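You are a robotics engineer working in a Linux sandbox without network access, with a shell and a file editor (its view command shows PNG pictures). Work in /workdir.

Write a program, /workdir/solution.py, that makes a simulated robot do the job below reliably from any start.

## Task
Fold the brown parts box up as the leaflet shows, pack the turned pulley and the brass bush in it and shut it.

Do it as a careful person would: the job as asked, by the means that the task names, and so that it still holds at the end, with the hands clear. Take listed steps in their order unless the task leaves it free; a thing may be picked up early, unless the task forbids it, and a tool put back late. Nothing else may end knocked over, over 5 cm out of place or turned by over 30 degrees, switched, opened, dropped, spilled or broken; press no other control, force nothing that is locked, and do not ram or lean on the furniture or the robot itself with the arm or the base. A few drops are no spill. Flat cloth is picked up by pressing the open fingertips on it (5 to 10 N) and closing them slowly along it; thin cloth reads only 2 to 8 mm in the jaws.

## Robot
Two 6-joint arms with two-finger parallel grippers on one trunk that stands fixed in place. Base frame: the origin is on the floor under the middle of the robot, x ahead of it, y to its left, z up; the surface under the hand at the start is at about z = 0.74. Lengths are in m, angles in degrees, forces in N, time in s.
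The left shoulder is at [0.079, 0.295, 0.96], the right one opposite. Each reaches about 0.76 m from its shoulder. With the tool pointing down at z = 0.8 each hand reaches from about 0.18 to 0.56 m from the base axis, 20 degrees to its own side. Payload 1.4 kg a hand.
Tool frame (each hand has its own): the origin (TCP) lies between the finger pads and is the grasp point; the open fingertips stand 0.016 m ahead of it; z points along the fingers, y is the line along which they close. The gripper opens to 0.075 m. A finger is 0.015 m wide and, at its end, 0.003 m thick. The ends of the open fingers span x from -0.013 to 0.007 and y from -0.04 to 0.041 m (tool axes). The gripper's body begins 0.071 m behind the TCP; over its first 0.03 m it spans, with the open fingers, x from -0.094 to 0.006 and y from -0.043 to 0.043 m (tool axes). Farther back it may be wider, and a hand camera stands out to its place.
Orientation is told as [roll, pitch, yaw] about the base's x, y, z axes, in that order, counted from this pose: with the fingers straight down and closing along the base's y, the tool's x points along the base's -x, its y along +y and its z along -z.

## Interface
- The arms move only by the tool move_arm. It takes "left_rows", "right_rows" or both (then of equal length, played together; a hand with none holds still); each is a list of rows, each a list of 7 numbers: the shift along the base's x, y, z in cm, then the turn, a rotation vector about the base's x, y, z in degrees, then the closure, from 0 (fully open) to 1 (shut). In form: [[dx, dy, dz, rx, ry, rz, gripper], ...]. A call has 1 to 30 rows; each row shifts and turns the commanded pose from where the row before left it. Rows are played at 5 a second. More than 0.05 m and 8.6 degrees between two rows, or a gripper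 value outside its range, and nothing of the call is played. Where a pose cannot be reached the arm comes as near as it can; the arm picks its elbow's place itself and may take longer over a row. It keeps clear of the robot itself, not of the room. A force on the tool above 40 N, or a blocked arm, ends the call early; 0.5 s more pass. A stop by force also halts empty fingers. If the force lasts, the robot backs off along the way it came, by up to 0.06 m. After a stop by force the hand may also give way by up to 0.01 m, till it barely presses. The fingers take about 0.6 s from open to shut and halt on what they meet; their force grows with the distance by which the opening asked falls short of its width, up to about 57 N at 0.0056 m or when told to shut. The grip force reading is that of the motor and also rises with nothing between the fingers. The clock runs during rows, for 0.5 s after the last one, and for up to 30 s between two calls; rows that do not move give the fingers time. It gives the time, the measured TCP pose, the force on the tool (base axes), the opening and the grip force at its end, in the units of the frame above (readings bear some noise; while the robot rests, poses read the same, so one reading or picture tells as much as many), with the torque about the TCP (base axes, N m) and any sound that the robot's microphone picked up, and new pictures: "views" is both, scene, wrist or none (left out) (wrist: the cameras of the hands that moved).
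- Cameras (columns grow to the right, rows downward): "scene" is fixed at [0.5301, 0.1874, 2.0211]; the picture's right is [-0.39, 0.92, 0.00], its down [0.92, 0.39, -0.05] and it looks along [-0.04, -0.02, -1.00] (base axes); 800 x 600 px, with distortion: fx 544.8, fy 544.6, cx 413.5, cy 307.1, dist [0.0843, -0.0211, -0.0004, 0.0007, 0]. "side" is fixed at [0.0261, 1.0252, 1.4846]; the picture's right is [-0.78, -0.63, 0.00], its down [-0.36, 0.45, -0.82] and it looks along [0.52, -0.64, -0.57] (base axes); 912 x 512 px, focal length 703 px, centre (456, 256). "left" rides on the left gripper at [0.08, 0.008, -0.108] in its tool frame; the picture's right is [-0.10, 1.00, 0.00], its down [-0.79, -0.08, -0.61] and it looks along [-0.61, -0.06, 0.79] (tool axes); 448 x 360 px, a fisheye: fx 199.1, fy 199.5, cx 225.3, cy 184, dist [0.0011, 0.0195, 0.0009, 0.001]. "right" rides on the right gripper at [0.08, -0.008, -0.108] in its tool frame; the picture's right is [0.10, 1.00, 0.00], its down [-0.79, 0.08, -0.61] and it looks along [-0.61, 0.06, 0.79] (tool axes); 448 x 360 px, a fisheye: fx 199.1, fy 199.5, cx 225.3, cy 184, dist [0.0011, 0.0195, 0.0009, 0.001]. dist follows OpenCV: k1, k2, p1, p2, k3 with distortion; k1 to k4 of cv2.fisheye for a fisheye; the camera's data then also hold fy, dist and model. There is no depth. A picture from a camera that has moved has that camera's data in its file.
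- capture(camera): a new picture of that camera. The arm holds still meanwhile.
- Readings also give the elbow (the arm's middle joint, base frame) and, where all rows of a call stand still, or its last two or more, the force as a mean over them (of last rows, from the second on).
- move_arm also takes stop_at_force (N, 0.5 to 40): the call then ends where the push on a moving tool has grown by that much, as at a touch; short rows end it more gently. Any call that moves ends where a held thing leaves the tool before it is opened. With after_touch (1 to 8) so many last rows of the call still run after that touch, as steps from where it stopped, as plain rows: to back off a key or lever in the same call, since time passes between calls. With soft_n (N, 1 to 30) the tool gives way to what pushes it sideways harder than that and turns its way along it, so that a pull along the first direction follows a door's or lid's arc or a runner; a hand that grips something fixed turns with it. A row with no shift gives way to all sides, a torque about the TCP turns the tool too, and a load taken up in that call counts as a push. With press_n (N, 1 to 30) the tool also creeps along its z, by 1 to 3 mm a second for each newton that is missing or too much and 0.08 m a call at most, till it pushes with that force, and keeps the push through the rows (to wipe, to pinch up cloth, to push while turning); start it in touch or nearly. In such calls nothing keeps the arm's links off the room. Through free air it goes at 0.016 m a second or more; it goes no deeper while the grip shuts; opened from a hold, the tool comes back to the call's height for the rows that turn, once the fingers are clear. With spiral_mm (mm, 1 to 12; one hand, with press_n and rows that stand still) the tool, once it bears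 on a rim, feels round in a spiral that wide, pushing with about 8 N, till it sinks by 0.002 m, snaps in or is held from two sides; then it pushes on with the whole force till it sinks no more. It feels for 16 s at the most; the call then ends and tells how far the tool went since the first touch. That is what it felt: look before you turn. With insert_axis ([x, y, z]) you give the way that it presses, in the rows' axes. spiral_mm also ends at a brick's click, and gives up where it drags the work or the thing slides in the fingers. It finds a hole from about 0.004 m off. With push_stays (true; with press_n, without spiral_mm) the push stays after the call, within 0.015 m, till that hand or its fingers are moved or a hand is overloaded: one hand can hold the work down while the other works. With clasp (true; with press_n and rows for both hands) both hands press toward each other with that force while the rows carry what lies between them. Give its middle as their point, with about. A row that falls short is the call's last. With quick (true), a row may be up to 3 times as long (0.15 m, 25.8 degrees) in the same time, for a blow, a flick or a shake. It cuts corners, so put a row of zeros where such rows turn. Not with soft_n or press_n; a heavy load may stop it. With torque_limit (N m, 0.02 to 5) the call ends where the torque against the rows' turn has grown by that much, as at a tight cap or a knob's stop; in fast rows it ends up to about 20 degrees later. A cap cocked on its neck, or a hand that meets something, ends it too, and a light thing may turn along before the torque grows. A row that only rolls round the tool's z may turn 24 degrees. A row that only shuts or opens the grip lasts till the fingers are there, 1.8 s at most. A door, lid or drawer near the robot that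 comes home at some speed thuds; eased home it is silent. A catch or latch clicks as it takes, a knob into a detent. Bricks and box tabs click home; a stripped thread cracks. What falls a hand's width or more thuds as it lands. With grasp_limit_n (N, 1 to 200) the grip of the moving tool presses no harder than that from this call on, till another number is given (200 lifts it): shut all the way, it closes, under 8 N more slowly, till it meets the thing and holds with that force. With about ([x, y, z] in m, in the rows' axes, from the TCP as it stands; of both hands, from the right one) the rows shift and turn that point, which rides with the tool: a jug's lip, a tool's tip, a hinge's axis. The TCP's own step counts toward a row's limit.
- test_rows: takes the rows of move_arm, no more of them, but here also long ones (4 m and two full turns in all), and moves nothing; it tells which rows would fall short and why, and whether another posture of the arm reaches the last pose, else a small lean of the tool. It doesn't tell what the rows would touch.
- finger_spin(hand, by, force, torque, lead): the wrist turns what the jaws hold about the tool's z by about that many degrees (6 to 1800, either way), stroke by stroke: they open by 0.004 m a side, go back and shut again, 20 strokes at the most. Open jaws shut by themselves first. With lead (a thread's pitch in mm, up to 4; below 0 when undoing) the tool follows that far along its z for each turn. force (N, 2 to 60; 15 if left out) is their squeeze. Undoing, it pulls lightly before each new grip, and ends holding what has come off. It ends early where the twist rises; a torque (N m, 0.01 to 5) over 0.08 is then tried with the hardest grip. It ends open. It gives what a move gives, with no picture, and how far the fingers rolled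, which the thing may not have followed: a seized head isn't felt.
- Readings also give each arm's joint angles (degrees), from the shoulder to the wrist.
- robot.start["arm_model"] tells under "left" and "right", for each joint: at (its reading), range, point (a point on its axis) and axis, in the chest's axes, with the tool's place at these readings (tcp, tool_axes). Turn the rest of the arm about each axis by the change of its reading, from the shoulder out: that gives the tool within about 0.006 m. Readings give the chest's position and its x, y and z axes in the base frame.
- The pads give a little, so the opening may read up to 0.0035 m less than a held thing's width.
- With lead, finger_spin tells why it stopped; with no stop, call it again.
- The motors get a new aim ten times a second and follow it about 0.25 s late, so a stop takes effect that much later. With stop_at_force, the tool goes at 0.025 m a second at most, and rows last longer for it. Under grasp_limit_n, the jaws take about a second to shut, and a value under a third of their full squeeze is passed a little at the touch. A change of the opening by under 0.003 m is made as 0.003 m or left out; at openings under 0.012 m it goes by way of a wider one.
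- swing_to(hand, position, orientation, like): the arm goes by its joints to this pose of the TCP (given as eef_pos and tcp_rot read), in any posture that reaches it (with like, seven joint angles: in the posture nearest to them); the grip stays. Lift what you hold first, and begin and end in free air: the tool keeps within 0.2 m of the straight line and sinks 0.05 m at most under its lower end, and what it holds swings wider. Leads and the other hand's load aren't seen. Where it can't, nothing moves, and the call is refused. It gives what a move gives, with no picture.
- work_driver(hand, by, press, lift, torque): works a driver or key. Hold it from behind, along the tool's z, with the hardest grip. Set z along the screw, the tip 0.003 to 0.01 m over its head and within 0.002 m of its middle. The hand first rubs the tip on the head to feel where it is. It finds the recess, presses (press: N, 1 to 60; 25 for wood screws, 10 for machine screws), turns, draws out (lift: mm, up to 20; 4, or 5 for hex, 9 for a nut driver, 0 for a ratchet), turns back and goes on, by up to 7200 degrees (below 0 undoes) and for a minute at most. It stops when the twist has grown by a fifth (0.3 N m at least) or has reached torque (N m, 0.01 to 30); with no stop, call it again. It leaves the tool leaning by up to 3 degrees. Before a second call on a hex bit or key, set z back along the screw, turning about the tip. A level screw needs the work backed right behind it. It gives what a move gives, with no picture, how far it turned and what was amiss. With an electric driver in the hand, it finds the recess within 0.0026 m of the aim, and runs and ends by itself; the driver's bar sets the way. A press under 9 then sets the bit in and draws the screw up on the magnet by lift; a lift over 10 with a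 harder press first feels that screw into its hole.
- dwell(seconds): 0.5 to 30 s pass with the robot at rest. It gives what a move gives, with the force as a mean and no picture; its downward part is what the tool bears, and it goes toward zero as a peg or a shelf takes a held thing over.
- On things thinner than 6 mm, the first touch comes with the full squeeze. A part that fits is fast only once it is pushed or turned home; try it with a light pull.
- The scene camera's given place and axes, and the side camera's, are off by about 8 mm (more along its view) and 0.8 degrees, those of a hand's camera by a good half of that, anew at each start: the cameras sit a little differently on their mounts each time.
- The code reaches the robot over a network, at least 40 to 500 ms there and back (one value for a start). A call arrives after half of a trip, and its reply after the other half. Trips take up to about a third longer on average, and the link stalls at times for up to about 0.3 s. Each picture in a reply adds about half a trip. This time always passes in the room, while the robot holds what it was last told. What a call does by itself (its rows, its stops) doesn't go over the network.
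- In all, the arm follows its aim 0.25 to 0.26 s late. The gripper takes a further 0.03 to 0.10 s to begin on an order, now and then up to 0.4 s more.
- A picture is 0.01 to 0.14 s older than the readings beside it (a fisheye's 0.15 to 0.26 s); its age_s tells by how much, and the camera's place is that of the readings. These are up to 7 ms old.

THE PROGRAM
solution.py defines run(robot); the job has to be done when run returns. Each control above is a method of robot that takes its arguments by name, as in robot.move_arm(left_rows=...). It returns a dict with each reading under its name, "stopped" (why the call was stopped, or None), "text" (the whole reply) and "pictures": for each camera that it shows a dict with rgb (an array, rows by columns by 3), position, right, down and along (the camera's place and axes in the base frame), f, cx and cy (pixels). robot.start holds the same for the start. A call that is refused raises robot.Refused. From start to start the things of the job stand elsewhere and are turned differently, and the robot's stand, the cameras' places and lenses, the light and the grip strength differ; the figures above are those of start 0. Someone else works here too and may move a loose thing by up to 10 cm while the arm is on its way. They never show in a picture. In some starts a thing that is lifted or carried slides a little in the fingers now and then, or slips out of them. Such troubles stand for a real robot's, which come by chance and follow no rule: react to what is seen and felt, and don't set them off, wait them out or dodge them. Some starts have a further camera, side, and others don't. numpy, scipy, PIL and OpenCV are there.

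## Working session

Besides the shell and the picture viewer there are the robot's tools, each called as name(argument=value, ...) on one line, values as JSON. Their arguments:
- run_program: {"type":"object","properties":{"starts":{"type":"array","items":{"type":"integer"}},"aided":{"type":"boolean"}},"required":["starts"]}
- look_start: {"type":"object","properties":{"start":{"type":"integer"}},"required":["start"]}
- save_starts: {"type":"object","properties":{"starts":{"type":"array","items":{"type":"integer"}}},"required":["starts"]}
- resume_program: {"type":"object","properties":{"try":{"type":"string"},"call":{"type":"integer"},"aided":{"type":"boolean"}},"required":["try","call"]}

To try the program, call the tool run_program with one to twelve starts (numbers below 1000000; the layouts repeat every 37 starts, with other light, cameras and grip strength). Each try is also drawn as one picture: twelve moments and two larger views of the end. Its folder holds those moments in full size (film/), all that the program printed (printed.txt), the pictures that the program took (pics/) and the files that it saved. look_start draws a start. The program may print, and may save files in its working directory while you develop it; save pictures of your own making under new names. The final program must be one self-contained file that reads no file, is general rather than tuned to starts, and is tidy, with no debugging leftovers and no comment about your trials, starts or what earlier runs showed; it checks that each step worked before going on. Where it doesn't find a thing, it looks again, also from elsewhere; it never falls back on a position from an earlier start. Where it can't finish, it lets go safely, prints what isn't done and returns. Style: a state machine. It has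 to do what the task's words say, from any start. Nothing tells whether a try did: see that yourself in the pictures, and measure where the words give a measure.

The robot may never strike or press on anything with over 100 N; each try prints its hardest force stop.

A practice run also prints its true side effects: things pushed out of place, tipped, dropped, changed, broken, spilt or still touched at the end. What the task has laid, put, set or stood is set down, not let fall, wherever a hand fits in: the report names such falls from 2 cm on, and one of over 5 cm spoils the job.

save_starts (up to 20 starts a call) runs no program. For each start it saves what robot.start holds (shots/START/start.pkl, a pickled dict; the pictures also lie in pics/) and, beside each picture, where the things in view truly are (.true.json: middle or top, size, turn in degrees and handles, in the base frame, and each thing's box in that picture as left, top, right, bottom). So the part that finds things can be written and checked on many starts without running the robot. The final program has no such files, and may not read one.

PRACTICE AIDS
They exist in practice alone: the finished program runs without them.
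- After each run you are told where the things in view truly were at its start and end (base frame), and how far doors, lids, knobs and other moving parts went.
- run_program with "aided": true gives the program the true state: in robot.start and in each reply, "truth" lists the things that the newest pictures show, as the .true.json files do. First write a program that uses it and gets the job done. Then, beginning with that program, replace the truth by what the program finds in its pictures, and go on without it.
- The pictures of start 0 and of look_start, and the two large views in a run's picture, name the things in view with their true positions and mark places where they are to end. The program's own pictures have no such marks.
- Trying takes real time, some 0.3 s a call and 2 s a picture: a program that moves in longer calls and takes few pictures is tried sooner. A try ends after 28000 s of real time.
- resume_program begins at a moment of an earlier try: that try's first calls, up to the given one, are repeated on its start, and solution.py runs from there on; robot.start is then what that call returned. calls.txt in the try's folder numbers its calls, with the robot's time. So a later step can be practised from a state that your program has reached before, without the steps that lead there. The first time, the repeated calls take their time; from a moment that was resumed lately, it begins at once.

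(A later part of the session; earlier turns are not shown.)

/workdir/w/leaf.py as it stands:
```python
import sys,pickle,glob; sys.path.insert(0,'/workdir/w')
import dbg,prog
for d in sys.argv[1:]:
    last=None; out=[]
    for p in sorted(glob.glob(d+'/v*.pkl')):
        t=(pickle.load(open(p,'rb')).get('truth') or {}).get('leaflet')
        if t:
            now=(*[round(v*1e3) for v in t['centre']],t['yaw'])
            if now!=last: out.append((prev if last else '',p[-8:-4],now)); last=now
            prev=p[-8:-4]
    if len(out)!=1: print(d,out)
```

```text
truly, at the end (base frame, m): brown parts box middle [0.358, -0.054, 0.741], turned 0.0 degrees; turned pulley middle [0.318, -0.054, 0.751], turned -99.0 degrees; brown parts box inside top [0.358, -0.052, 0.743], turned 0.0 degrees; brass bush middle [0.385, -0.054, 0.752], turned 136.0 degrees; brown parts box wall top middle [0.358, -0.112, 0.8], turned to 80.8 degrees (shut 90.0, open 0.0); brown parts box front wall middle [0.358, -0.116, 0.771], turned to 89.6 degrees (shut 90.0, open 0.0); brown parts box inner wall middle [0.358, -0.109, 0.772], turned to 98.4 degrees (shut 90.0, open 0.0); brown parts box lid flap middle [0.358, -0.104, 0.775], turned to 87.7 degrees (shut 90.0, open 0.0); brown parts box right front ear middle [0.421, -0.112, 0.771], turned to 89.6 degrees (shut 90.0, open 0.0); brown parts box left side middle [0.266, -0.054, 0.771], turned to 89.5 degrees (shut 90.0, open 0.0); brown parts box left lid wing middle [0.275, -0.05, 0.779], turned to 100.8 degrees (shut 90.0, open 0.0); brown parts box left back ear middle [0.295, 0.004, 0.771], turned to 89.5 degrees (shut 90.0, open 0.0); brown parts box back wall middle [0.358, 0.009, 0.771], turned to 87.8 degrees (shut 90.0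, open 0.0); brown parts box lid middle [0.358, -0.047, 0.799], turned to 92.1 degrees (shut 90.0, open 0.0); brown parts box right back ear middle [0.42, 0.005, 0.771], turned to 89.5 degrees (shut 90.0, open 0.0); brown parts box right lid wing middle [0.442, -0.049, 0.779], turned to 98.2 degrees (shut 90.0, open 0.0)
truly, parts that move: brown parts box back wall turns from 90 (shut) to 0 (open) degrees: -0 at the start, -2.7 to 90.4 on the way, 87.8 at the end; brown parts box left side turns from 90 (shut) to 0 (open) degrees: -0 at the start, -0 to 147.1 on the way, 89.5 at the end; brown parts box left back ear turns from 90 (shut) to 0 (open) degrees: 0 at the start, -28.1 to 146.8 on the way, 89.5 at the end; brown parts box front wall turns from 90 (shut) to 0 (open) degrees: -0 at the start, -0.1 to 90.5 on the way, 89.6 at the end; brown parts box right side turns from 90 (shut) to 0 (open) degrees: -0 at the start, -0 to 147.2 on the way, 89.3 at the end; brown parts box lid turns from 90 (shut) to 0 (open) degrees: -0 at the start, -0.1 to 92.1 on the way, 92.1 at the end; brown parts box right back ear turns from 90 (shut) to 0 (open) degrees: 0 at the start, -28.7 to 148.2 on the way, 89.5 at the end; brown parts box wall top turns from 90 (shut) to 0 (open) degrees: -0 at the start, -0 to 97.4 on the way, 80.8 at the end
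The box is folded, packed and shut.

start 3888: the program ran to its end; ended at 1345 s after 618 calls; force stops 1, the hardest at 40 N; side effects: none; picture: runs/131_start3888/film.png
truly, at the start (base frame, m): brown parts box middle [0.392, 0.066, 0.741], turned -69.0 degrees; turned pulley middle [0.317, -0.143, 0.748], turned -82.0 degrees; brown parts box inside top [0.394, 0.067, 0.743], turned -69.0 degrees; brass bush middle [0.52, -0.128, 0.749], turned -174.0 degrees; brown parts box right front ear middle [0.354, -0.078, 0.741], turned to -0.0 degrees (shut 90.0, open 0.0); brown parts box right side middle [0.436, -0.046, 0.741], turned to -0.0 degrees (shut 90.0, open 0.0); brown parts box inner wall middle [0.248, 0.01, 0.741], turned to -0.0 degrees (shut 90.0, open 0.0); brown parts box wall top middle [0.277, 0.021, 0.741], turned to -0.0 degrees (shut 90.0, open 0.0); brown parts box front wall middle [0.308, 0.033, 0.741], turned to -0.0 degrees (shut 90.0, open 0.0); brown parts box right back ear middle [0.518, -0.014, 0.741], turned to 0.0 degrees (shut 90.0, open 0.0); brown parts box left side middle [0.348, 0.178, 0.741], turned to -0.0 degrees (shut 90.0, open 0.0); brown parts box back wall middle [0.477, 0.099, 0.741], turned to -0.0 degrees (shut 90.0, open 0.0); brown parts box left back ear middle [0.43, 0.21, 0.741], turned to 0.0 degrees (shut 90.0, open 0.0); brown parts box left front ear middle [0.267, 0.146, 0.741], turned to -0.0 degrees (shut 90.0, open 0.0); brown parts box right lid wing middle [0.598, 0.031, 0.741], turned to 0.0 degrees (shut 90.0, open 0.0); brown parts box left lid wing middle [0.52, 0.232, 0.741], turned to 0.0 degrees (shut 90.0, open 0.0)
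truly, at the end (base frame, m): brown parts box middle [0.356, -0.067, 0.741], turned -1.0 degrees; turned pulley middle [0.318, -0.066, 0.751], turned -134.0 degrees; brown parts box inside top [0.356, -0.065, 0.743], turned -1.0 degrees; brass bush middle [0.383, -0.065, 0.752], turned -169.0 degrees; brown parts box left front ear middle [0.293, -0.125, 0.771], turned to 89.6 degrees (shut 90.0, open 0.0); brown parts box wall top middle [0.355, -0.126, 0.8], turned to 80.6 degrees (shut 90.0, open 0.0); brown parts box front wall middle [0.355, -0.129, 0.771], turned to 89.6 degrees (shut 90.0, open 0.0); brown parts box inner wall middle [0.355, -0.122, 0.772], turned to 98.6 degrees (shut 90.0, open 0.0); brown parts box lid flap middle [0.355, -0.117, 0.774], turned to 87.3 degrees (shut 90.0, open 0.0); brown parts box right front ear middle [0.417, -0.126, 0.77], turned to 89.6 degrees (shut 90.0, open 0.0); brown parts box left side middle [0.264, -0.066, 0.771], turned to 89.3 degrees (shut 90.0, open 0.0); brown parts box left lid wing middle [0.273, -0.062, 0.779], turned to 101.4 degrees (shut 90.0, open 0.0); brown parts box lid middle [0.356, -0.06, 0.799], turned to 92.5 degrees (shut 90.0, open 0.0); brown parts box left back ear middle [0.294, -0.008, 0.771], turned to 89.5 degrees (shut 90.0, open 0.0); brown parts box back wall middle [0.357, -0.004, 0.771], turned to 87.9 degrees (shut 90.0, open 0.0); brown parts box right back ear middle [0.419, -0.01, 0.77], turned to 89.5 degrees (shut 90.0, open 0.0)
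truly, parts that move: brown parts box right front ear turns from 90 (shut) to 0 (open) degrees: -0 at the start, -31.2 to 140 on the way, 89.6 at the end; brown parts box right side turns from 90 (shut) to 0 (open) degrees: -0 at the start, -0 to 147.8 on the way, 90.7 at the end; brown parts box inner wall turns from 90 (shut) to 0 (open) degrees: -0 at the start, -0 to 108.5 on the way, 98.6 at the end; brown parts box wall top turns from 90 (shut) to 0 (open) degrees: -0 at the start, -0 to 97.5 on the way, 80.6 at the end; brown parts box front wall turns from 90 (shut) to 0 (open) degrees: -0 at the start, -0.2 to 91 on the way, 89.6 at the end; brown parts box right back ear turns from 90 (shut) to 0 (open) degrees: 0 at the start, -31.2 to 147.3 on the way, 89.5 at the end; brown parts box left side turns from 90 (shut) to 0 (open) degrees: -0 at the start, -0 to 147.2 on the way, 89.3 at the end; brown parts box back wall turns from 90 (shut) to 0 (open) degrees: -0 at the start, -1 to 90.4 on the way, 87.9 at the end
place: stopped in row 26 (right hand): the force on the tool passed its limit at 40 N (the readings are from after the stop); the commanded pose is now the measured one
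pack: the part slipped out of the fingers
The box is folded, packed and shut.

start 3889: the program ran to its end; ended at 1334 s after 598 calls; force stops 0; side effects: none; picture: runs/131_start3889/film.png
truly, at the start (base frame, m): brown parts box middle [0.409, 0.167, 0.741], turned -130.0 degrees; turned pulley middle [0.367, -0.119, 0.748], turned -57.0 degrees; brown parts box inside top [0.41, 0.166, 0.743], turned -130.0 degrees; brass bush middle [0.269, -0.033, 0.749], turned -6.0 degrees; brown parts box right front ear middle [0.265, 0.13, 0.741], turned to -0.0 degrees (shut 90.0, open 0.0); brown parts box front wall middle [0.339, 0.225, 0.741], turned to -0.0 degrees (shut 90.0, open 0.0); brown parts box wall top middle [0.314, 0.246, 0.741], turned to -0.0 degrees (shut 90.0, open 0.0); brown parts box inner wall middle [0.29, 0.266, 0.741], turned to -0.0 degrees (shut 90.0, open 0.0); brown parts box right side middle [0.332, 0.074, 0.741], turned to -0.0 degrees (shut 90.0, open 0.0); brown parts box right back ear middle [0.399, 0.018, 0.741], turned to 0.0 degrees (shut 90.0, open 0.0); brown parts box right lid wing middle [0.478, -0.03, 0.741], turned to 0.0 degrees (shut 90.0, open 0.0); brown parts box left front ear middle [0.419, 0.316, 0.741], turned to -0.0 degrees (shut 90.0, open 0.0); brown parts box back wall middle [0.479, 0.109, 0.741], turned to -0.0 degrees (shut 90.0, open 0.0); brown parts box left side middle [0.486, 0.26, 0.741], turned to -0.0 degrees (shut 90.0, open 0.0); brown parts box left back ear middle [0.553, 0.204, 0.741], turned to 0.0 degrees (shut 90.0, open 0.0); brown parts box lid middle [0.545, 0.054, 0.741], turned to -0.0 degrees (shut 90.0, open 0.0)
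truly, at the end (base frame, m): brown parts box middle [0.37, -0.058, 0.741], turned -1.0 degrees; turned pulley middle [0.329, -0.058, 0.751], turned -89.0 degrees; brown parts box inside top [0.37, -0.056, 0.743], turned -1.0 degrees; brass bush middle [0.394, -0.059, 0.752], turned -61.0 degrees; brown parts box left front ear middle [0.307, -0.116, 0.771], turned to 89.6 degrees (shut 90.0, open 0.0); brown parts box wall top middle [0.369, -0.117, 0.8], turned to 80.6 degrees (shut 90.0, open 0.0); brown parts box front wall middle [0.369, -0.12, 0.771], turned to 89.6 degrees (shut 90.0, open 0.0); brown parts box inner wall middle [0.369, -0.113, 0.772], turned to 98.6 degrees (shut 90.0, open 0.0); brown parts box lid flap middle [0.369, -0.108, 0.776], turned to 87.9 degrees (shut 90.0, open 0.0); brown parts box right front ear middle [0.432, -0.117, 0.771], turned to 89.6 degrees (shut 90.0, open 0.0); brown parts box left side middle [0.278, -0.057, 0.771], turned to 89.3 degrees (shut 90.0, open 0.0); brown parts box left lid wing middle [0.287, -0.053, 0.779], turned to 101.6 degrees (shut 90.0, open 0.0); brown parts box left back ear middle [0.309, 0.001, 0.771], turned to 89.5 degrees (shut 90.0, open 0.0); brown parts box lid middle [0.37, -0.051, 0.8], turned to 91.9 degrees (shut 90.0, open 0.0); brown parts box back wall middle [0.371, 0.005, 0.771], turned to 87.8 degrees (shut 90.0, open 0.0); brown parts box right back ear middle [0.433, 0.0, 0.771], turned to 89.5 degrees (shut 90.0, open 0.0)
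truly, parts that move: brown parts box right front ear turns from 90 (shut) to 0 (open) degrees: -0 at the start, -29.8 to 140 on the way, 89.6 at the end; brown parts box front wall turns from 90 (shut) to 0 (open) degrees: -0 at the start, -0.1 to 90.5 on the way, 89.6 at the end; brown parts box wall top turns from 90 (shut) to 0 (open) degrees: -0 at the start, -0 to 97.3 on the way, 80.6 at the end; brown parts box inner wall turns from 90 (shut) to 0 (open) degrees: -0 at the start, -0 to 106.4 on the way, 98.6 at the end; brown parts box right side turns from 90 (shut) to 0 (open) degrees: -0 at the start, -0 to 147.5 on the way, 89.6 at the end; brown parts box right back ear turns from 90 (shut) to 0 (open) degrees: 0 at the start, -29.7 to 147.2 on the way, 89.5 at the end; brown parts box right lid wing turns from 90 (shut) to 0 (open) degrees: 0 at the start, 0 to 169.9 on the way, 100.4 at the end; brown parts box left front ear turns from 90 (shut) to 0 (open) degrees: -0 at the start, -28.8 to 140.5 on the way, 89.6 at the end
The box is folded, packed and shut.

start 3891: the program ran to its end; ended at 1340 s after 575 calls; force stops 0; side effects: none; picture: runs/131_start3891/film.png
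truly, at the start (base frame, m): brown parts box middle [0.427, 0.02, 0.741], turned -116.0 degrees; turned pulley middle [0.374, -0.161, 0.748], turned -159.0 degrees; brown parts box inside top [0.428, 0.019, 0.743], turned -116.0 degrees; brass bush middle [0.284, -0.16, 0.749], turned -81.0 degrees; brown parts box wall top middle [0.316, 0.074, 0.741], turned to -0.0 degrees (shut 90.0, open 0.0); brown parts box front wall middle [0.345, 0.06, 0.741], turned to -0.0 degrees (shut 90.0, open 0.0); brown parts box inner wall middle [0.287, 0.089, 0.741], turned to -0.0 degrees (shut 90.0, open 0.0); brown parts box left front ear middle [0.401, 0.167, 0.741], turned to -0.0 degrees (shut 90.0, open 0.0); brown parts box right front ear middle [0.295, -0.049, 0.741], turned to -0.0 degrees (shut 90.0, open 0.0); brown parts box right side middle [0.374, -0.088, 0.741], turned to -0.0 degrees (shut 90.0, open 0.0); brown parts box left side middle [0.48, 0.129, 0.741], turned to -0.0 degrees (shut 90.0, open 0.0); brown parts box right back ear middle [0.452, -0.127, 0.741], turned to 0.0 degrees (shut 90.0, open 0.0); brown parts box back wall middle [0.508, -0.02, 0.741], turned to -0.0 degrees (shut 90.0, open 0.0); brown parts box right lid wing middle [0.54, -0.155, 0.741], turned to 0.0 degrees (shut 90.0, open 0.0); brown parts box left back ear middle [0.558, 0.09, 0.741], turned to 0.0 degrees (shut 90.0, open 0.0); brown parts box lid middle [0.585, -0.057, 0.741], turned to -0.0 degrees (shut 90.0, open 0.0)
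truly, at the end (base frame, m): brown parts box middle [0.361, -0.064, 0.741], turned -1.0 degrees; brown parts box inside top [0.361, -0.063, 0.743], turned -1.0 degrees; brass bush middle [0.387, -0.061, 0.752], turned -137.0 degrees; brown parts box left front ear middle [0.297, -0.122, 0.771], turned to 89.6 degrees (shut 90.0, open 0.0); brown parts box wall top middle [0.36, -0.123, 0.8], turned to 81.0 degrees (shut 90.0, open 0.0); brown parts box front wall middle [0.36, -0.126, 0.771], turned to 89.6 degrees (shut 90.0, open 0.0); brown parts box inner wall middle [0.36, -0.119, 0.772], turned to 98.2 degrees (shut 90.0, open 0.0); brown parts box lid flap middle [0.36, -0.114, 0.777], turned to 88.4 degrees (shut 90.0, open 0.0); brown parts box right front ear middle [0.422, -0.123, 0.771], turned to 89.6 degrees (shut 90.0, open 0.0); brown parts box left lid wing middle [0.278, -0.059, 0.78], turned to 101.6 degrees (shut 90.0, open 0.0); brown parts box left side middle [0.269, -0.063, 0.771], turned to 89.3 degrees (shut 90.0, open 0.0); brown parts box lid middle [0.361, -0.057, 0.8], turned to 91.4 degrees (shut 90.0, open 0.0); brown parts box left back ear middle [0.299, -0.005, 0.771], turned to 89.5 degrees (shut 90.0, open 0.0); brown parts box back wall middle [0.361, -0.002, 0.771], turned to 87.8 degrees (shut 90.0, open 0.0); brown parts box right back ear middle [0.423, -0.007, 0.771], turned to 89.5 degrees (shut 90.0, open 0.0); brown parts box right lid wing middle [0.445, -0.061, 0.78], turned to 97.3 degrees (shut 90.0, open 0.0)
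truly, parts that move: brown parts box wall top turns from 90 (shut) to 0 (open) degrees: -0 at the start, -0 to 97.4 on the way, 81 at the end; brown parts box front wall turns from 90 (shut) to 0 (open) degrees: -0 at the start, -0.2 to 90.9 on the way, 89.6 at the end; brown parts box inner wall turns from 90 (shut) to 0 (open) degrees: -0 at the start, -0 to 109.9 on the way, 98.2 at the end; brown parts box left front ear turns from 90 (shut) to 0 (open) degrees: -0 at the start, -28.4 to 140.1 on the way, 89.6 at the end; brown parts box right front ear turns from 90 (shut) to 0 (open) degrees: -0 at the start, -28.7 to 140.7 on the way, 89.6 at the end; brown parts box right side turns from 90 (shut) to 0 (open) degrees: -0 at the start, -0 to 147.2 on the way, 89.8 at the end; brown parts box left side turns from 90 (shut) to 0 (open) degrees: -0 at the start, -0 to 147.2 on the way, 89.3 at the end; brown parts box right back ear turns from 90 (shut) to 0 (open) degrees: 0 at the start, -28.6 to 147.4 on the way, 89.5 at the end
The box is folded, packed and shut.

start 3892: the program ran to its end; ended at 1492 s after 570 calls; force stops 0; side effects: none; picture: runs/131_start3892/film.png
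truly, at the start (base frame, m): brown parts box middle [0.441, 0.125, 0.741], turned -125.0 degrees; turned pulley middle [0.348, -0.205, 0.748], turned -179.0 degrees; brown parts box inside top [0.442, 0.124, 0.743], turned -125.0 degrees; brass bush middle [0.485, -0.154, 0.749], turned -35.0 degrees; brown parts box inner wall middle [0.315, 0.215, 0.741], turned to -0.0 degrees (shut 90.0, open 0.0); brown parts box left front ear middle [0.439, 0.274, 0.741], turned to -0.0 degrees (shut 90.0, open 0.0); brown parts box wall top middle [0.341, 0.196, 0.741], turned to -0.0 degrees (shut 90.0, open 0.0); brown parts box front wall middle [0.367, 0.177, 0.741], turned to -0.0 degrees (shut 90.0, open 0.0); brown parts box left side middle [0.511, 0.223, 0.741], turned to -0.0 degrees (shut 90.0, open 0.0)
truly, at the end (base frame, m): brown parts box middle [0.357, -0.062, 0.741], turned 0.0 degrees; turned pulley middle [0.318, -0.063, 0.751], turned 163.0 degrees; brown parts box inside top [0.357, -0.06, 0.743], turned 0.0 degrees; brass bush middle [0.385, -0.06, 0.752], turned -54.0 degrees; brown parts box left front ear middle [0.295, -0.121, 0.771], turned to 89.6 degrees (shut 90.0, open 0.0); brown parts box wall top middle [0.358, -0.121, 0.8], turned to 80.7 degrees (shut 90.0, open 0.0); brown parts box front wall middle [0.358, -0.124, 0.771], turned to 89.6 degrees (shut 90.0, open 0.0); brown parts box inner wall middle [0.358, -0.117, 0.772], turned to 98.5 degrees (shut 90.0, open 0.0); brown parts box lid flap middle [0.357, -0.112, 0.776], turned to 88.1 degrees (shut 90.0, open 0.0); brown parts box left side middle [0.265, -0.063, 0.771], turned to 89.2 degrees (shut 90.0, open 0.0); brown parts box left lid wing middle [0.273, -0.059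, 0.779], turned to 98.8 degrees (shut 90.0, open 0.0); brown parts box right front ear middle [0.42, -0.12, 0.771], turned to 89.6 degrees (shut 90.0, open 0.0); brown parts box lid middle [0.357, -0.055, 0.8], turned to 91.7 degrees (shut 90.0, open 0.0); brown parts box left back ear middle [0.294, -0.004, 0.771], turned to 89.5 degrees (shut 90.0, open 0.0); brown parts box back wall middle [0.357, 0.001, 0.771], turned to 87.8 degrees (shut 90.0, open 0.0); brown parts box right back ear middle [0.419, -0.003, 0.771], turned to 89.5 degrees (shut 90.0, open 0.0)
truly, parts that move: brown parts box inner wall turns from 90 (shut) to 0 (open) degrees: -0 at the start, -0 to 105.7 on the way, 98.5 at the end; brown parts box left front ear turns from 90 (shut) to 0 (open) degrees: -0 at the start, -28.9 to 140.3 on the way, 89.6 at the end; brown parts box wall top turns from 90 (shut) to 0 (open) degrees: -0 at the start, -0 to 97.5 on the way, 80.7 at the end; brown parts box front wall turns from 90 (shut) to 0 (open) degrees: -0 at the start, -1.3 to 90.4 on the way, 89.6 at the end; brown parts box left side turns from 90 (shut) to 0 (open) degrees: -0 at the start, -0 to 147.3 on the way, 89.2 at the end; brown parts box right front ear turns from 90 (shut) to 0 (open) degrees: -0 at the start, -35.4 to 139.8 on the way, 89.6 at the end; brown parts box right side turns from 90 (shut) to 0 (open) degrees: -0 at the start, -0 to 148.8 on the way, 89.6 at the end; brown parts box right back ear turns from 90 (shut) to 0 (open) degrees: 0 at the start, -35.4 to 148 on the way, 89.5 at the end
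The box is folded, packed and shut.

start 3893: the program ran to its end; ended at 1403 s after 577 calls; force stops 0; side effects: none; picture: runs/131_start3893/film.png
truly, at the start (base frame, m): brown parts box middle [0.451, 0.142, 0.741], turned -121.0 degrees; turned pulley middle [0.266, -0.18, 0.748], turned -165.0 degrees; brown parts box inside top [0.453, 0.141, 0.743], turned -121.0 degrees; brass bush middle [0.368, -0.082, 0.749], turned -101.0 degrees; brown parts box right side middle [0.388, 0.039, 0.741], turned to -0.0 degrees (shut 90.0, open 0.0); brown parts box right back ear middle [0.463, -0.007, 0.741], turned to 0.0 degrees (shut 90.0, open 0.0); brown parts box right front ear middle [0.314, 0.085, 0.741], turned to -0.0 degrees (shut 90.0, open 0.0); brown parts box inner wall middle [0.319, 0.223, 0.741], turned to -0.0 degrees (shut 90.0, open 0.0); brown parts box wall top middle [0.346, 0.206, 0.741], turned to -0.0 degrees (shut 90.0, open 0.0); brown parts box front wall middle [0.374, 0.189, 0.741], turned to -0.0 degrees (shut 90.0, open 0.0); brown parts box right lid wing middle [0.548, -0.044, 0.741], turned to 0.0 degrees (shut 90.0, open 0.0); brown parts box left front ear middle [0.439, 0.29, 0.741], turned to -0.0 degrees (shut 90.0, open 0.0); brown parts box back wall middle [0.529, 0.095, 0.741], turned to -0.0 degrees (shut 90.0, open 0.0); brown parts box left side middle [0.514, 0.245, 0.741], turned to -0.0 degrees (shut 90.0, open 0.0); brown parts box lid middle [0.602, 0.05, 0.741], turned to -0.0 degrees (shut 90.0, open 0.0); brown parts box left back ear middle [0.589, 0.199, 0.741], turned to 0.0 degrees (shut 90.0, open 0.0)
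truly, at the end (base frame, m): brown parts box middle [0.354, -0.066, 0.741], turned -2.0 degrees; turned pulley middle [0.313, -0.066, 0.751], turned 138.0 degrees; brown parts box inside top [0.354, -0.064, 0.743], turned -2.0 degrees; brass bush middle [0.38, -0.066, 0.752], turned -137.0 degrees; brown parts box left front ear middle [0.29, -0.123, 0.771], turned to 89.6 degrees (shut 90.0, open 0.0); brown parts box wall top middle [0.352, -0.125, 0.8], turned to 86.4 degrees (shut 90.0, open 0.0); brown parts box front wall middle [0.352, -0.128, 0.771], turned to 89.5 degrees (shut 90.0, open 0.0); brown parts box inner wall middle [0.352, -0.121, 0.771], turned to 92.8 degrees (shut 90.0, open 0.0); brown parts box lid flap middle [0.352, -0.116, 0.776], turned to 88.0 degrees (shut 90.0, open 0.0); brown parts box right front ear middle [0.414, -0.126, 0.77], turned to 89.6 degrees (shut 90.0, open 0.0); brown parts box left side middle [0.262, -0.064, 0.771], turned to 89.3 degrees (shut 90.0, open 0.0); brown parts box left lid wing middle [0.27, -0.06, 0.779], turned to 99.7 degrees (shut 90.0, open 0.0); brown parts box left back ear middle [0.293, -0.006, 0.771], turned to 89.5 degrees (shut 90.0, open 0.0); brown parts box lid middle [0.354, -0.059, 0.8], turned to 91.8 degrees (shut 90.0, open 0.0); brown parts box back wall middle [0.355, -0.003, 0.771], turned to 87.8 degrees (shut 90.0, open 0.0); brown parts box right back ear middle [0.417, -0.009, 0.77], turned to 89.5 degrees (shut 90.0, open 0.0)
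truly, parts that move: brown parts box right side turns from 90 (shut) to 0 (open) degrees: -0 at the start, -0 to 147.8 on the way, 90.3 at the end; brown parts box right back ear turns from 90 (shut) to 0 (open) degrees: 0 at the start, -31.3 to 148.1 on the way, 89.5 at the end; brown parts box right front ear turns from 90 (shut) to 0 (open) degrees: -0 at the start, -31.4 to 139.4 on the way, 89.6 at the end; brown parts box inner wall turns from 90 (shut) to 0 (open) degrees: -0 at the start, -0 to 108.1 on the way, 92.8 at the end; brown parts box wall top turns from 90 (shut) to 0 (open) degrees: -0 at the start, -0 to 97.2 on the way, 86.4 at the end; brown parts box front wall turns from 90 (shut) to 0 (open) degrees: -0 at the start, -0.1 to 90.5 on the way, 89.5 at the end; brown parts box right lid wing turns from 90 (shut) to 0 (open) degrees: 0 at the start, 0 to 163.4 on the way, 96.4 at the end; brown parts box left front ear turns from 90 (shut) to 0 (open) degrees: -0 at the start, -28.5 to 140.3 on the way, 89.6 at the end
The box is folded, packed and shut.

start 3895: the program ran to its end; ended at 1285 s after 587 calls; force stops 0; side effects: none; picture: runs/131_start3895/film.png
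truly, at the start (base frame, m): brown parts box middle [0.341, 0.069, 0.741], turned -101.0 degrees; turned pulley middle [0.417, -0.137, 0.748], turned 157.0 degrees; brown parts box inside top [0.343, 0.068, 0.743], turned -101.0 degrees; brass bush middle [0.46, -0.23, 0.749], turned 157.0 degrees; brown parts box front wall middle [0.252, 0.085, 0.741], turned to -0.0 degrees (shut 90.0, open 0.0); brown parts box wall top middle [0.22, 0.091, 0.741], turned to -0.0 degrees (shut 90.0, open 0.0); brown parts box left side middle [0.364, 0.187, 0.741], turned to -0.0 degrees (shut 90.0, open 0.0); brown parts box back wall middle [0.431, 0.052, 0.741], turned to -0.0 degrees (shut 90.0, open 0.0); brown parts box left front ear middle [0.277, 0.203, 0.741], turned to -0.0 degrees (shut 90.0, open 0.0); brown parts box inner wall middle [0.189, 0.097, 0.741], turned to -0.0 degrees (shut 90.0, open 0.0); brown parts box right side middle [0.319, -0.05, 0.741], turned to -0.0 degrees (shut 90.0, open 0.0); brown parts box left back ear middle [0.45, 0.171, 0.741], turned to 0.0 degrees (shut 90.0, open 0.0); brown parts box right front ear middle [0.233, -0.034, 0.741], turned to -0.0 degrees (shut 90.0, open 0.0); brown parts box right back ear middle [0.405, -0.066, 0.741], turned to 0.0 degrees (shut 90.0, open 0.0); brown parts box lid middle [0.515, 0.036, 0.741], turned to -0.0 degrees (shut 90.0, open 0.0); brown parts box left lid wing middle [0.537, 0.142, 0.741], turned to 0.0 degrees (shut 90.0, open 0.0)
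truly, at the end (base frame, m): brown parts box middle [0.354, -0.065, 0.741], turned -1.0 degrees; turned pulley middle [0.316, -0.062, 0.751], turned 24.0 degrees; brown parts box inside top [0.354, -0.063, 0.743], turned -1.0 degrees; brown parts box left front ear middle [0.291, -0.123, 0.771], turned to 89.6 degrees (shut 90.0, open 0.0); brown parts box wall top middle [0.353, -0.124, 0.8], turned to 88.7 degrees (shut 90.0, open 0.0); brown parts box front wall middle [0.353, -0.127, 0.771], turned to 89.5 degrees (shut 90.0, open 0.0); brown parts box inner wall middle [0.353, -0.12, 0.771], turned to 90.6 degrees (shut 90.0, open 0.0); brown parts box lid flap middle [0.353, -0.115, 0.775], turned to 87.6 degrees (shut 90.0, open 0.0); brown parts box left side middle [0.262, -0.064, 0.771], turned to 89.3 degrees (shut 90.0, open 0.0); brown parts box right front ear middle [0.415, -0.124, 0.771], turned to 89.6 degrees (shut 90.0, open 0.0); brown parts box left lid wing middle [0.271, -0.06, 0.779], turned to 101.4 degrees (shut 90.0, open 0.0); brown parts box lid middle [0.354, -0.058, 0.799], turned to 92.2 degrees (shut 90.0, open 0.0); brown parts box left back ear middle [0.292, -0.006, 0.771], turned to 89.5 degrees (shut 90.0, open 0.0); brown parts box back wall middle [0.354, -0.002, 0.771], turned to 87.9 degrees (shut 90.0, open 0.0); brown parts box right back ear middle [0.417, -0.007, 0.771], turned to 89.5 degrees (shut 90.0, open 0.0); brown parts box right lid wing middle [0.438, -0.062, 0.779], turned to 97.5 degrees (shut 90.0, open 0.0)
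truly, parts that move: brown parts box front wall turns from 90 (shut) to 0 (open) degrees: -0 at the start, -0.4 to 90.5 on the way, 89.5 at the end; brown parts box wall top turns from 90 (shut) to 0 (open) degrees: -0 at the start, -0 to 97.4 on the way, 88.7 at the end; brown parts box left side turns from 90 (shut) to 0 (open) degrees: -0 at the start, -0 to 147.9 on the way, 89.3 at the end; brown parts box back wall turns from 90 (shut) to 0 (open) degrees: -0 at the start, -1.2 to 90.4 on the way, 87.9 at the end; brown parts box left front ear turns from 90 (shut) to 0 (open) degrees: -0 at the start, -31.7 to 139.9 on the way, 89.6 at the end; brown parts box inner wall turns from 90 (shut) to 0 (open) degrees: -0 at the start, -0 to 103.9 on the way, 90.6 at the end; brown parts box right side turns from 90 (shut) to 0 (open) degrees: -0 at the start, -0 to 147.5 on the way, 89.8 at the end; brown parts box left back ear turns from 90 (shut) to 0 (open) degrees: 0 at the start, -31.7 to 147.4 on the way, 89.5 at the end
clear: the part slipped out of the fingers
The box is folded, packed and shut.

start 3897: the program ran to its end; ended at 1384 s after 574 calls; force stops 0; side effects: none; picture: runs/131_start3897/film.png
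truly, at the start (base frame, m): brown parts box middle [0.457, 0.135, 0.741], turned -114.0 degrees; turned pulley middle [0.329, -0.044, 0.748], turned 120.0 degrees; brown parts box inside top [0.459, 0.134, 0.743], turned -114.0 degrees; brass bush middle [0.44, -0.135, 0.749], turned 174.0 degrees; brown parts box front wall middle [0.374, 0.172, 0.741], turned to -0.0 degrees (shut 90.0, open 0.0); brown parts box wall top middle [0.345, 0.185, 0.741], turned to -0.0 degrees (shut 90.0, open 0.0); brown parts box inner wall middle [0.316, 0.198, 0.741], turned to -0.0 degrees (shut 90.0, open 0.0); brown parts box right front ear middle [0.329, 0.06, 0.741], turned to -0.0 degrees (shut 90.0, open 0.0); brown parts box left front ear middle [0.426, 0.281, 0.741], turned to -0.0 degrees (shut 90.0, open 0.0); brown parts box right side middle [0.409, 0.025, 0.741], turned to -0.0 degrees (shut 90.0, open 0.0); brown parts box left side middle [0.506, 0.246, 0.741], turned to -0.0 degrees (shut 90.0, open 0.0); brown parts box back wall middle [0.54, 0.099, 0.741], turned to -0.0 degrees (shut 90.0, open 0.0); brown parts box right back ear middle [0.489, -0.01, 0.741], turned to 0.0 degrees (shut 90.0, open 0.0); brown parts box left back ear middle [0.586, 0.21, 0.741], turned to 0.0 degrees (shut 90.0, open 0.0); brown parts box lid middle [0.619, 0.064, 0.741], turned to -0.0 degrees (shut 90.0, open 0.0); brown parts box right lid wing middle [0.578, -0.036, 0.741], turned to 0.0 degrees (shut 90.0, open 0.0)
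truly, at the end (base frame, m): brown parts box middle [0.357, -0.075, 0.741], turned -3.0 degrees; turned pulley middle [0.321, -0.072, 0.751], turned 72.0 degrees; brown parts box inside top [0.357, -0.073, 0.743], turned -3.0 degrees; brass bush middle [0.381, -0.073, 0.752], turned 148.0 degrees; brown parts box left front ear middle [0.291, -0.129, 0.771], turned to 89.6 degrees (shut 90.0, open 0.0); brown parts box wall top middle [0.353, -0.133, 0.8], turned to 86.2 degrees (shut 90.0, open 0.0); brown parts box front wall middle [0.353, -0.136, 0.771], turned to 89.5 degrees (shut 90.0, open 0.0); brown parts box inner wall middle [0.353, -0.129, 0.771], turned to 93.1 degrees (shut 90.0, open 0.0); brown parts box lid flap middle [0.354, -0.125, 0.774], turned to 87.1 degrees (shut 90.0, open 0.0); brown parts box right front ear middle [0.415, -0.136, 0.771], turned to 89.6 degrees (shut 90.0, open 0.0); brown parts box left side middle [0.265, -0.069, 0.771], turned to 89.4 degrees (shut 90.0, open 0.0); brown parts box left lid wing middle [0.274, -0.065, 0.778], turned to 101.7 degrees (shut 90.0, open 0.0); brown parts box left back ear middle [0.298, -0.012, 0.771], turned to 89.5 degrees (shut 90.0, open 0.0); brown parts box lid middle [0.357, -0.067, 0.799], turned to 92.7 degrees (shut 90.0, open 0.0); brown parts box back wall middle [0.36, -0.012, 0.771], turned to 87.9 degrees (shut 90.0, open 0.0); brown parts box right back ear middle [0.422, -0.02, 0.771], turned to 89.5 degrees (shut 90.0, open 0.0)
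truly, parts that move: brown parts box front wall turns from 90 (shut) to 0 (open) degrees: -0 at the start, -0.2 to 90.5 on the way, 89.5 at the end; brown parts box wall top turns from 90 (shut) to 0 (open) degrees: -0 at the start, -0 to 97.1 on the way, 86.2 at the end; brown parts box inner wall turns from 90 (shut) to 0 (open) degrees: -0 at the start, -0 to 99.6 on the way, 93.1 at the end; brown parts box right front ear turns from 90 (shut) to 0 (open) degrees: -0 at the start, -33.4 to 139.8 on the way, 89.6 at the end; brown parts box left front ear turns from 90 (shut) to 0 (open) degrees: -0 at the start, -27.9 to 139.8 on the way, 89.6 at the end; brown parts box right side turns from 90 (shut) to 0 (open) degrees: -0 at the start, -0 to 148.3 on the way, 89.8 at the end; brown parts box left side turns from 90 (shut) to 0 (open) degrees: -0 at the start, -0.1 to 146.6 on the way, 89.4 at the end; brown parts box back wall turns from 90 (shut) to 0 (open) degrees: -0 at the start, -1 to 90.4 on the way, 87.9 at the end
The box is folded, packed and shut.

start 3900: the program ran to its end; ended at 1273 s after 592 calls; force stops 0; side effects: none; picture: runs/131_start3900/film.png
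truly, at the start (base frame, m): brown parts box middle [0.368, 0.219, 0.741], turned -152.0 degrees; turned pulley middle [0.362, -0.155, 0.748], turned 141.0 degrees; brown parts box inside top [0.369, 0.217, 0.743], turned -152.0 degrees; brass bush middle [0.475, -0.172, 0.749], turned -18.0 degrees; brown parts box right side middle [0.261, 0.163, 0.741], turned to -0.0 degrees (shut 90.0, open 0.0); brown parts box right back ear middle [0.302, 0.085, 0.741], turned to 0.0 degrees (shut 90.0, open 0.0); brown parts box right front ear middle [0.221, 0.24, 0.741], turned to -0.0 degrees (shut 90.0, open 0.0); brown parts box back wall middle [0.41, 0.138, 0.741], turned to -0.0 degrees (shut 90.0, open 0.0); brown parts box front wall middle [0.326, 0.299, 0.741], turned to -0.0 degrees (shut 90.0, open 0.0); brown parts box right lid wing middle [0.356, 0.01, 0.741], turned to 0.0 degrees (shut 90.0, open 0.0); brown parts box wall top middle [0.311, 0.328, 0.741], turned to -0.0 degrees (shut 90.0, open 0.0); brown parts box lid middle [0.45, 0.062, 0.741], turned to -0.0 degrees (shut 90.0, open 0.0); brown parts box inner wall middle [0.296, 0.356, 0.741], turned to -0.0 degrees (shut 90.0, open 0.0); brown parts box left side middle [0.475, 0.275, 0.741], turned to -0.0 degrees (shut 90.0, open 0.0); brown parts box left back ear middle [0.516, 0.197, 0.741], turned to 0.0 degrees (shut 90.0, open 0.0); brown parts box left front ear middle [0.434, 0.352, 0.741], turned to -0.0 degrees (shut 90.0, open 0.0)
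truly, at the end (base frame, m): brown parts box middle [0.358, -0.089, 0.741], turned -1.0 degrees; turned pulley middle [0.319, -0.087, 0.751], turned 115.0 degrees; brown parts box inside top [0.358, -0.087, 0.743], turned -1.0 degrees; brass bush middle [0.384, -0.09, 0.752], turned -36.0 degrees; brown parts box left front ear middle [0.294, -0.146, 0.771], turned to 89.6 degrees (shut 90.0, open 0.0); brown parts box wall top middle [0.356, -0.148, 0.8], turned to 86.9 degrees (shut 90.0, open 0.0); brown parts box front wall middle [0.356, -0.151, 0.771], turned to 89.5 degrees (shut 90.0, open 0.0); brown parts box inner wall middle [0.357, -0.144, 0.771], turned to 92.4 degrees (shut 90.0, open 0.0); brown parts box lid flap middle [0.357, -0.139, 0.776], turned to 88.0 degrees (shut 90.0, open 0.0); brown parts box left side middle [0.266, -0.087, 0.771], turned to 89.3 degrees (shut 90.0, open 0.0); brown parts box left lid wing middle [0.275, -0.083, 0.779], turned to 101.3 degrees (shut 90.0, open 0.0); brown parts box right front ear middle [0.418, -0.149, 0.77], turned to 89.6 degrees (shut 90.0, open 0.0); brown parts box lid middle [0.358, -0.082, 0.8], turned to 91.8 degrees (shut 90.0, open 0.0); brown parts box left back ear middle [0.297, -0.029, 0.771], turned to 89.5 degrees (shut 90.0, open 0.0); brown parts box right lid wing middle [0.442, -0.087, 0.779], turned to 97.1 degrees (shut 90.0, open 0.0); brown parts box back wall middle [0.359, -0.026, 0.771], turned to 87.8 degrees (shut 90.0, open 0.0)
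truly, parts that move: brown parts box right side turns from 90 (shut) to 0 (open) degrees: -0 at the start, -0 to 147.8 on the way, 90.5 at the end; brown parts box right back ear turns from 90 (shut) to 0 (open) degrees: 0 at the start, -31.1 to 148.2 on the way, 89.5 at the end; brown parts box right front ear turns from 90 (shut) to 0 (open) degrees: -0 at the start, -31.1 to 139.1 on the way, 89.6 at the end; brown parts box back wall turns from 90 (shut) to 0 (open) degrees: -0 at the start, -1.3 to 90.4 on the way, 87.8 at the end; brown parts box front wall turns from 90 (shut) to 0 (open) degrees: -0 at the start, -0.1 to 90.5 on the way, 89.5 at the end; brown parts box right lid wing turns from 90 (shut) to 0 (open) degrees: 0 at the start, 0 to 164.7 on the way, 97.1 at the end; brown parts box wall top turns from 90 (shut) to 0 (open) degrees: -0 at the start, -0.1 to 97.3 on the way, 86.9 at the end; brown parts box lid turns from 90 (shut) to 0 (open) degrees: -0 at the start, -0.1 to 91.8 on the way, 91.8 at the end
The box is folded, packed and shut.

start 3901: the program ran to its end; ended at 1403 s after 594 calls; force stops 0; side effects: none; picture: runs/131_start3901/film.png
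truly, at the start (base frame, m): brown parts box middle [0.441, 0.134, 0.741], turned -162.0 degrees; turned pulley middle [0.385, -0.191, 0.748], turned 11.0 degrees; brown parts box inside top [0.442, 0.132, 0.743], turned -162.0 degrees; brass bush middle [0.486, -0.216, 0.749], turned 137.0 degrees; brown parts box right side middle [0.327, 0.096, 0.741], turned to -0.0 degrees (shut 90.0, open 0.0); brown parts box right front ear middle [0.299, 0.179, 0.741], turned to -0.0 degrees (shut 90.0, open 0.0); brown parts box right back ear middle [0.355, 0.013, 0.741], turned to 0.0 degrees (shut 90.0, open 0.0); brown parts box right lid wing middle [0.395, -0.07, 0.741], turned to 0.0 degrees (shut 90.0, open 0.0); brown parts box front wall middle [0.413, 0.22, 0.741], turned to -0.0 degrees (shut 90.0, open 0.0); brown parts box wall top middle [0.402, 0.251, 0.741], turned to -0.0 degrees (shut 90.0, open 0.0); brown parts box back wall middle [0.47, 0.048, 0.741], turned to -0.0 degrees (shut 90.0, open 0.0); brown parts box inner wall middle [0.392, 0.281, 0.741], turned to -0.0 degrees (shut 90.0, open 0.0); brown parts box lid flap middle [0.522, -0.11, 0.741], turned to -0.0 degrees (shut 90.0, open 0.0); brown parts box lid middle [0.497, -0.033, 0.741], turned to -0.0 degrees (shut 90.0, open 0.0); brown parts box left side middle [0.556, 0.172, 0.741], turned to -0.0 degrees (shut 90.0, open 0.0); brown parts box left front ear middle [0.528, 0.255, 0.741], turned to -0.0 degrees (shut 90.0, open 0.0)
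truly, at the end (base frame, m): brown parts box middle [0.354, -0.07, 0.741], turned -2.0 degrees; turned pulley middle [0.317, -0.065, 0.751], turned -10.0 degrees; brown parts box inside top [0.355, -0.068, 0.743], turned -2.0 degrees; brass bush middle [0.383, -0.07, 0.752], turned 175.0 degrees; brown parts box left front ear middle [0.291, -0.127, 0.771], turned to 89.6 degrees (shut 90.0, open 0.0); brown parts box wall top middle [0.353, -0.129, 0.8], turned to 80.4 degrees (shut 90.0, open 0.0); brown parts box front wall middle [0.353, -0.132, 0.771], turned to 89.6 degrees (shut 90.0, open 0.0); brown parts box inner wall middle [0.353, -0.125, 0.772], turned to 98.7 degrees (shut 90.0, open 0.0); brown parts box lid flap middle [0.353, -0.12, 0.776], turned to 88.3 degrees (shut 90.0, open 0.0); brown parts box right front ear middle [0.415, -0.13, 0.77], turned to 89.6 degrees (shut 90.0, open 0.0); brown parts box left lid wing middle [0.271, -0.064, 0.78], turned to 100.5 degrees (shut 90.0, open 0.0); brown parts box left side middle [0.263, -0.067, 0.771], turned to 89.6 degrees (shut 90.0, open 0.0); brown parts box lid middle [0.355, -0.063, 0.8], turned to 91.5 degrees (shut 90.0, open 0.0); brown parts box left back ear middle [0.294, -0.01, 0.771], turned to 89.5 degrees (shut 90.0, open 0.0); brown parts box back wall middle [0.356, -0.007, 0.771], turned to 87.8 degrees (shut 90.0, open 0.0); brown parts box right back ear middle [0.418, -0.013, 0.77], turned to 89.5 degrees (shut 90.0, open 0.0)
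truly, parts that move: brown parts box right side turns from 90 (shut) to 0 (open) degrees: -0 at the start, -0 to 148 on the way, 90.3 at the end; brown parts box right front ear turns from 90 (shut) to 0 (open) degrees: -0 at the start, -31.9 to 140.6 on the way, 89.6 at the end; brown parts box right back ear turns from 90 (shut) to 0 (open) degrees: 0 at the start, -31.8 to 147.5 on the way, 89.5 at the end; brown parts box right lid wing turns from 90 (shut) to 0 (open) degrees: 0 at the start, 0 to 169.5 on the way, 100.3 at the end; brown parts box front wall turns from 90 (shut) to 0 (open) degrees: -0 at the start, -0.1 to 90.4 on the way, 89.6 at the end; brown parts box wall top turns from 90 (shut) to 0 (open) degrees: -0 at the start, -0 to 97.5 on the way, 80.4 at the end; brown parts box back wall turns from 90 (shut) to 0 (open) degrees: -0 at the start, -0.7 to 90.4 on the way, 87.8 at the end; brown parts box inner wall turns from 90 (shut) to 0 (open) degrees: -0 at the start, -0 to 110 on the way, 98.7 at the end
The box is folded, packed and shut.
```

```bash
cd /workdir; python3 w/leaf.py runs/131_*; grep -n "SETBACK\|STATE\|force on" runs/131_start3917/out.txt | cut -c1-220; grep -n "SETBACK\|force on" runs/131_start3888/out.txt | cut -c1-220
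```

```text
runs/131_start3891 []
runs/131_start3895 []
runs/131_start3917 [('', 'v003', (598, 380, 873, -85.0)), ('v034', 'v108', (598, 381, 873, -85.0))]
34:  54  123.9 SETBACK the fingers have missed the bush @ enter:1829 clear:1903 put_aside:1785 pick:1764 close_on:1716
125: 367  842.2  STOPPED stopped in row 5 (right hand): the force on the tool passed its limit at 40 N (the readings are from after the stop); the commanded pose is now the measured one
126: 367  842.2 SETBACK stopped in row 5 (right hand): the force on the tool passed its limit at 40 N (the readings are from after the stop); the commanded pose is now the measured one @ enter:1829 front_wall:1965 go:141
131: 387  886.8  STOPPED stopped in row 5 (right hand): the force on the tool passed its limit at 40 N (the readings are from after the stop); the commanded pose is now the measured one
132: 387  886.8 SETBACK stopped in row 5 (right hand): the force on the tool passed its limit at 40 N (the readings are from after the stop); the commanded pose is now the measured one @ enter:1829 front_wall:1965 go:141
195: 498 1100.4   STOPPED stopped in row 7 (left hand): the force on the tool passed its limit at 40 N (the readings are from after the stop); the commanded pose is now the measured one
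196: 498 1100.4 SETBACK stopped in row 7 (left hand): the force on the tool passed its limit at 40 N (the readings are from after the stop); the commanded pose is now the measured one @ enter:1829 wings:2037 fold_over:16
39:  77  165.9  STOPPED stopped in row 26 (right hand): the force on the tool passed its limit at 40 N (the readings are from after the stop); the commanded pose is now the measured one
40:  77  165.9 SETBACK stopped in row 26 (right hand): the force on the tool passed its limit at 40 N (the readings are from after the stop); the commanded pose is now the measured one @ enter:1829 place:1909 bring_to:15
193: 521 1175.4 SETBACK the part slipped out of the fingers @ enter:1829 pack:2119 set_down:1772 move:918 play:894
```

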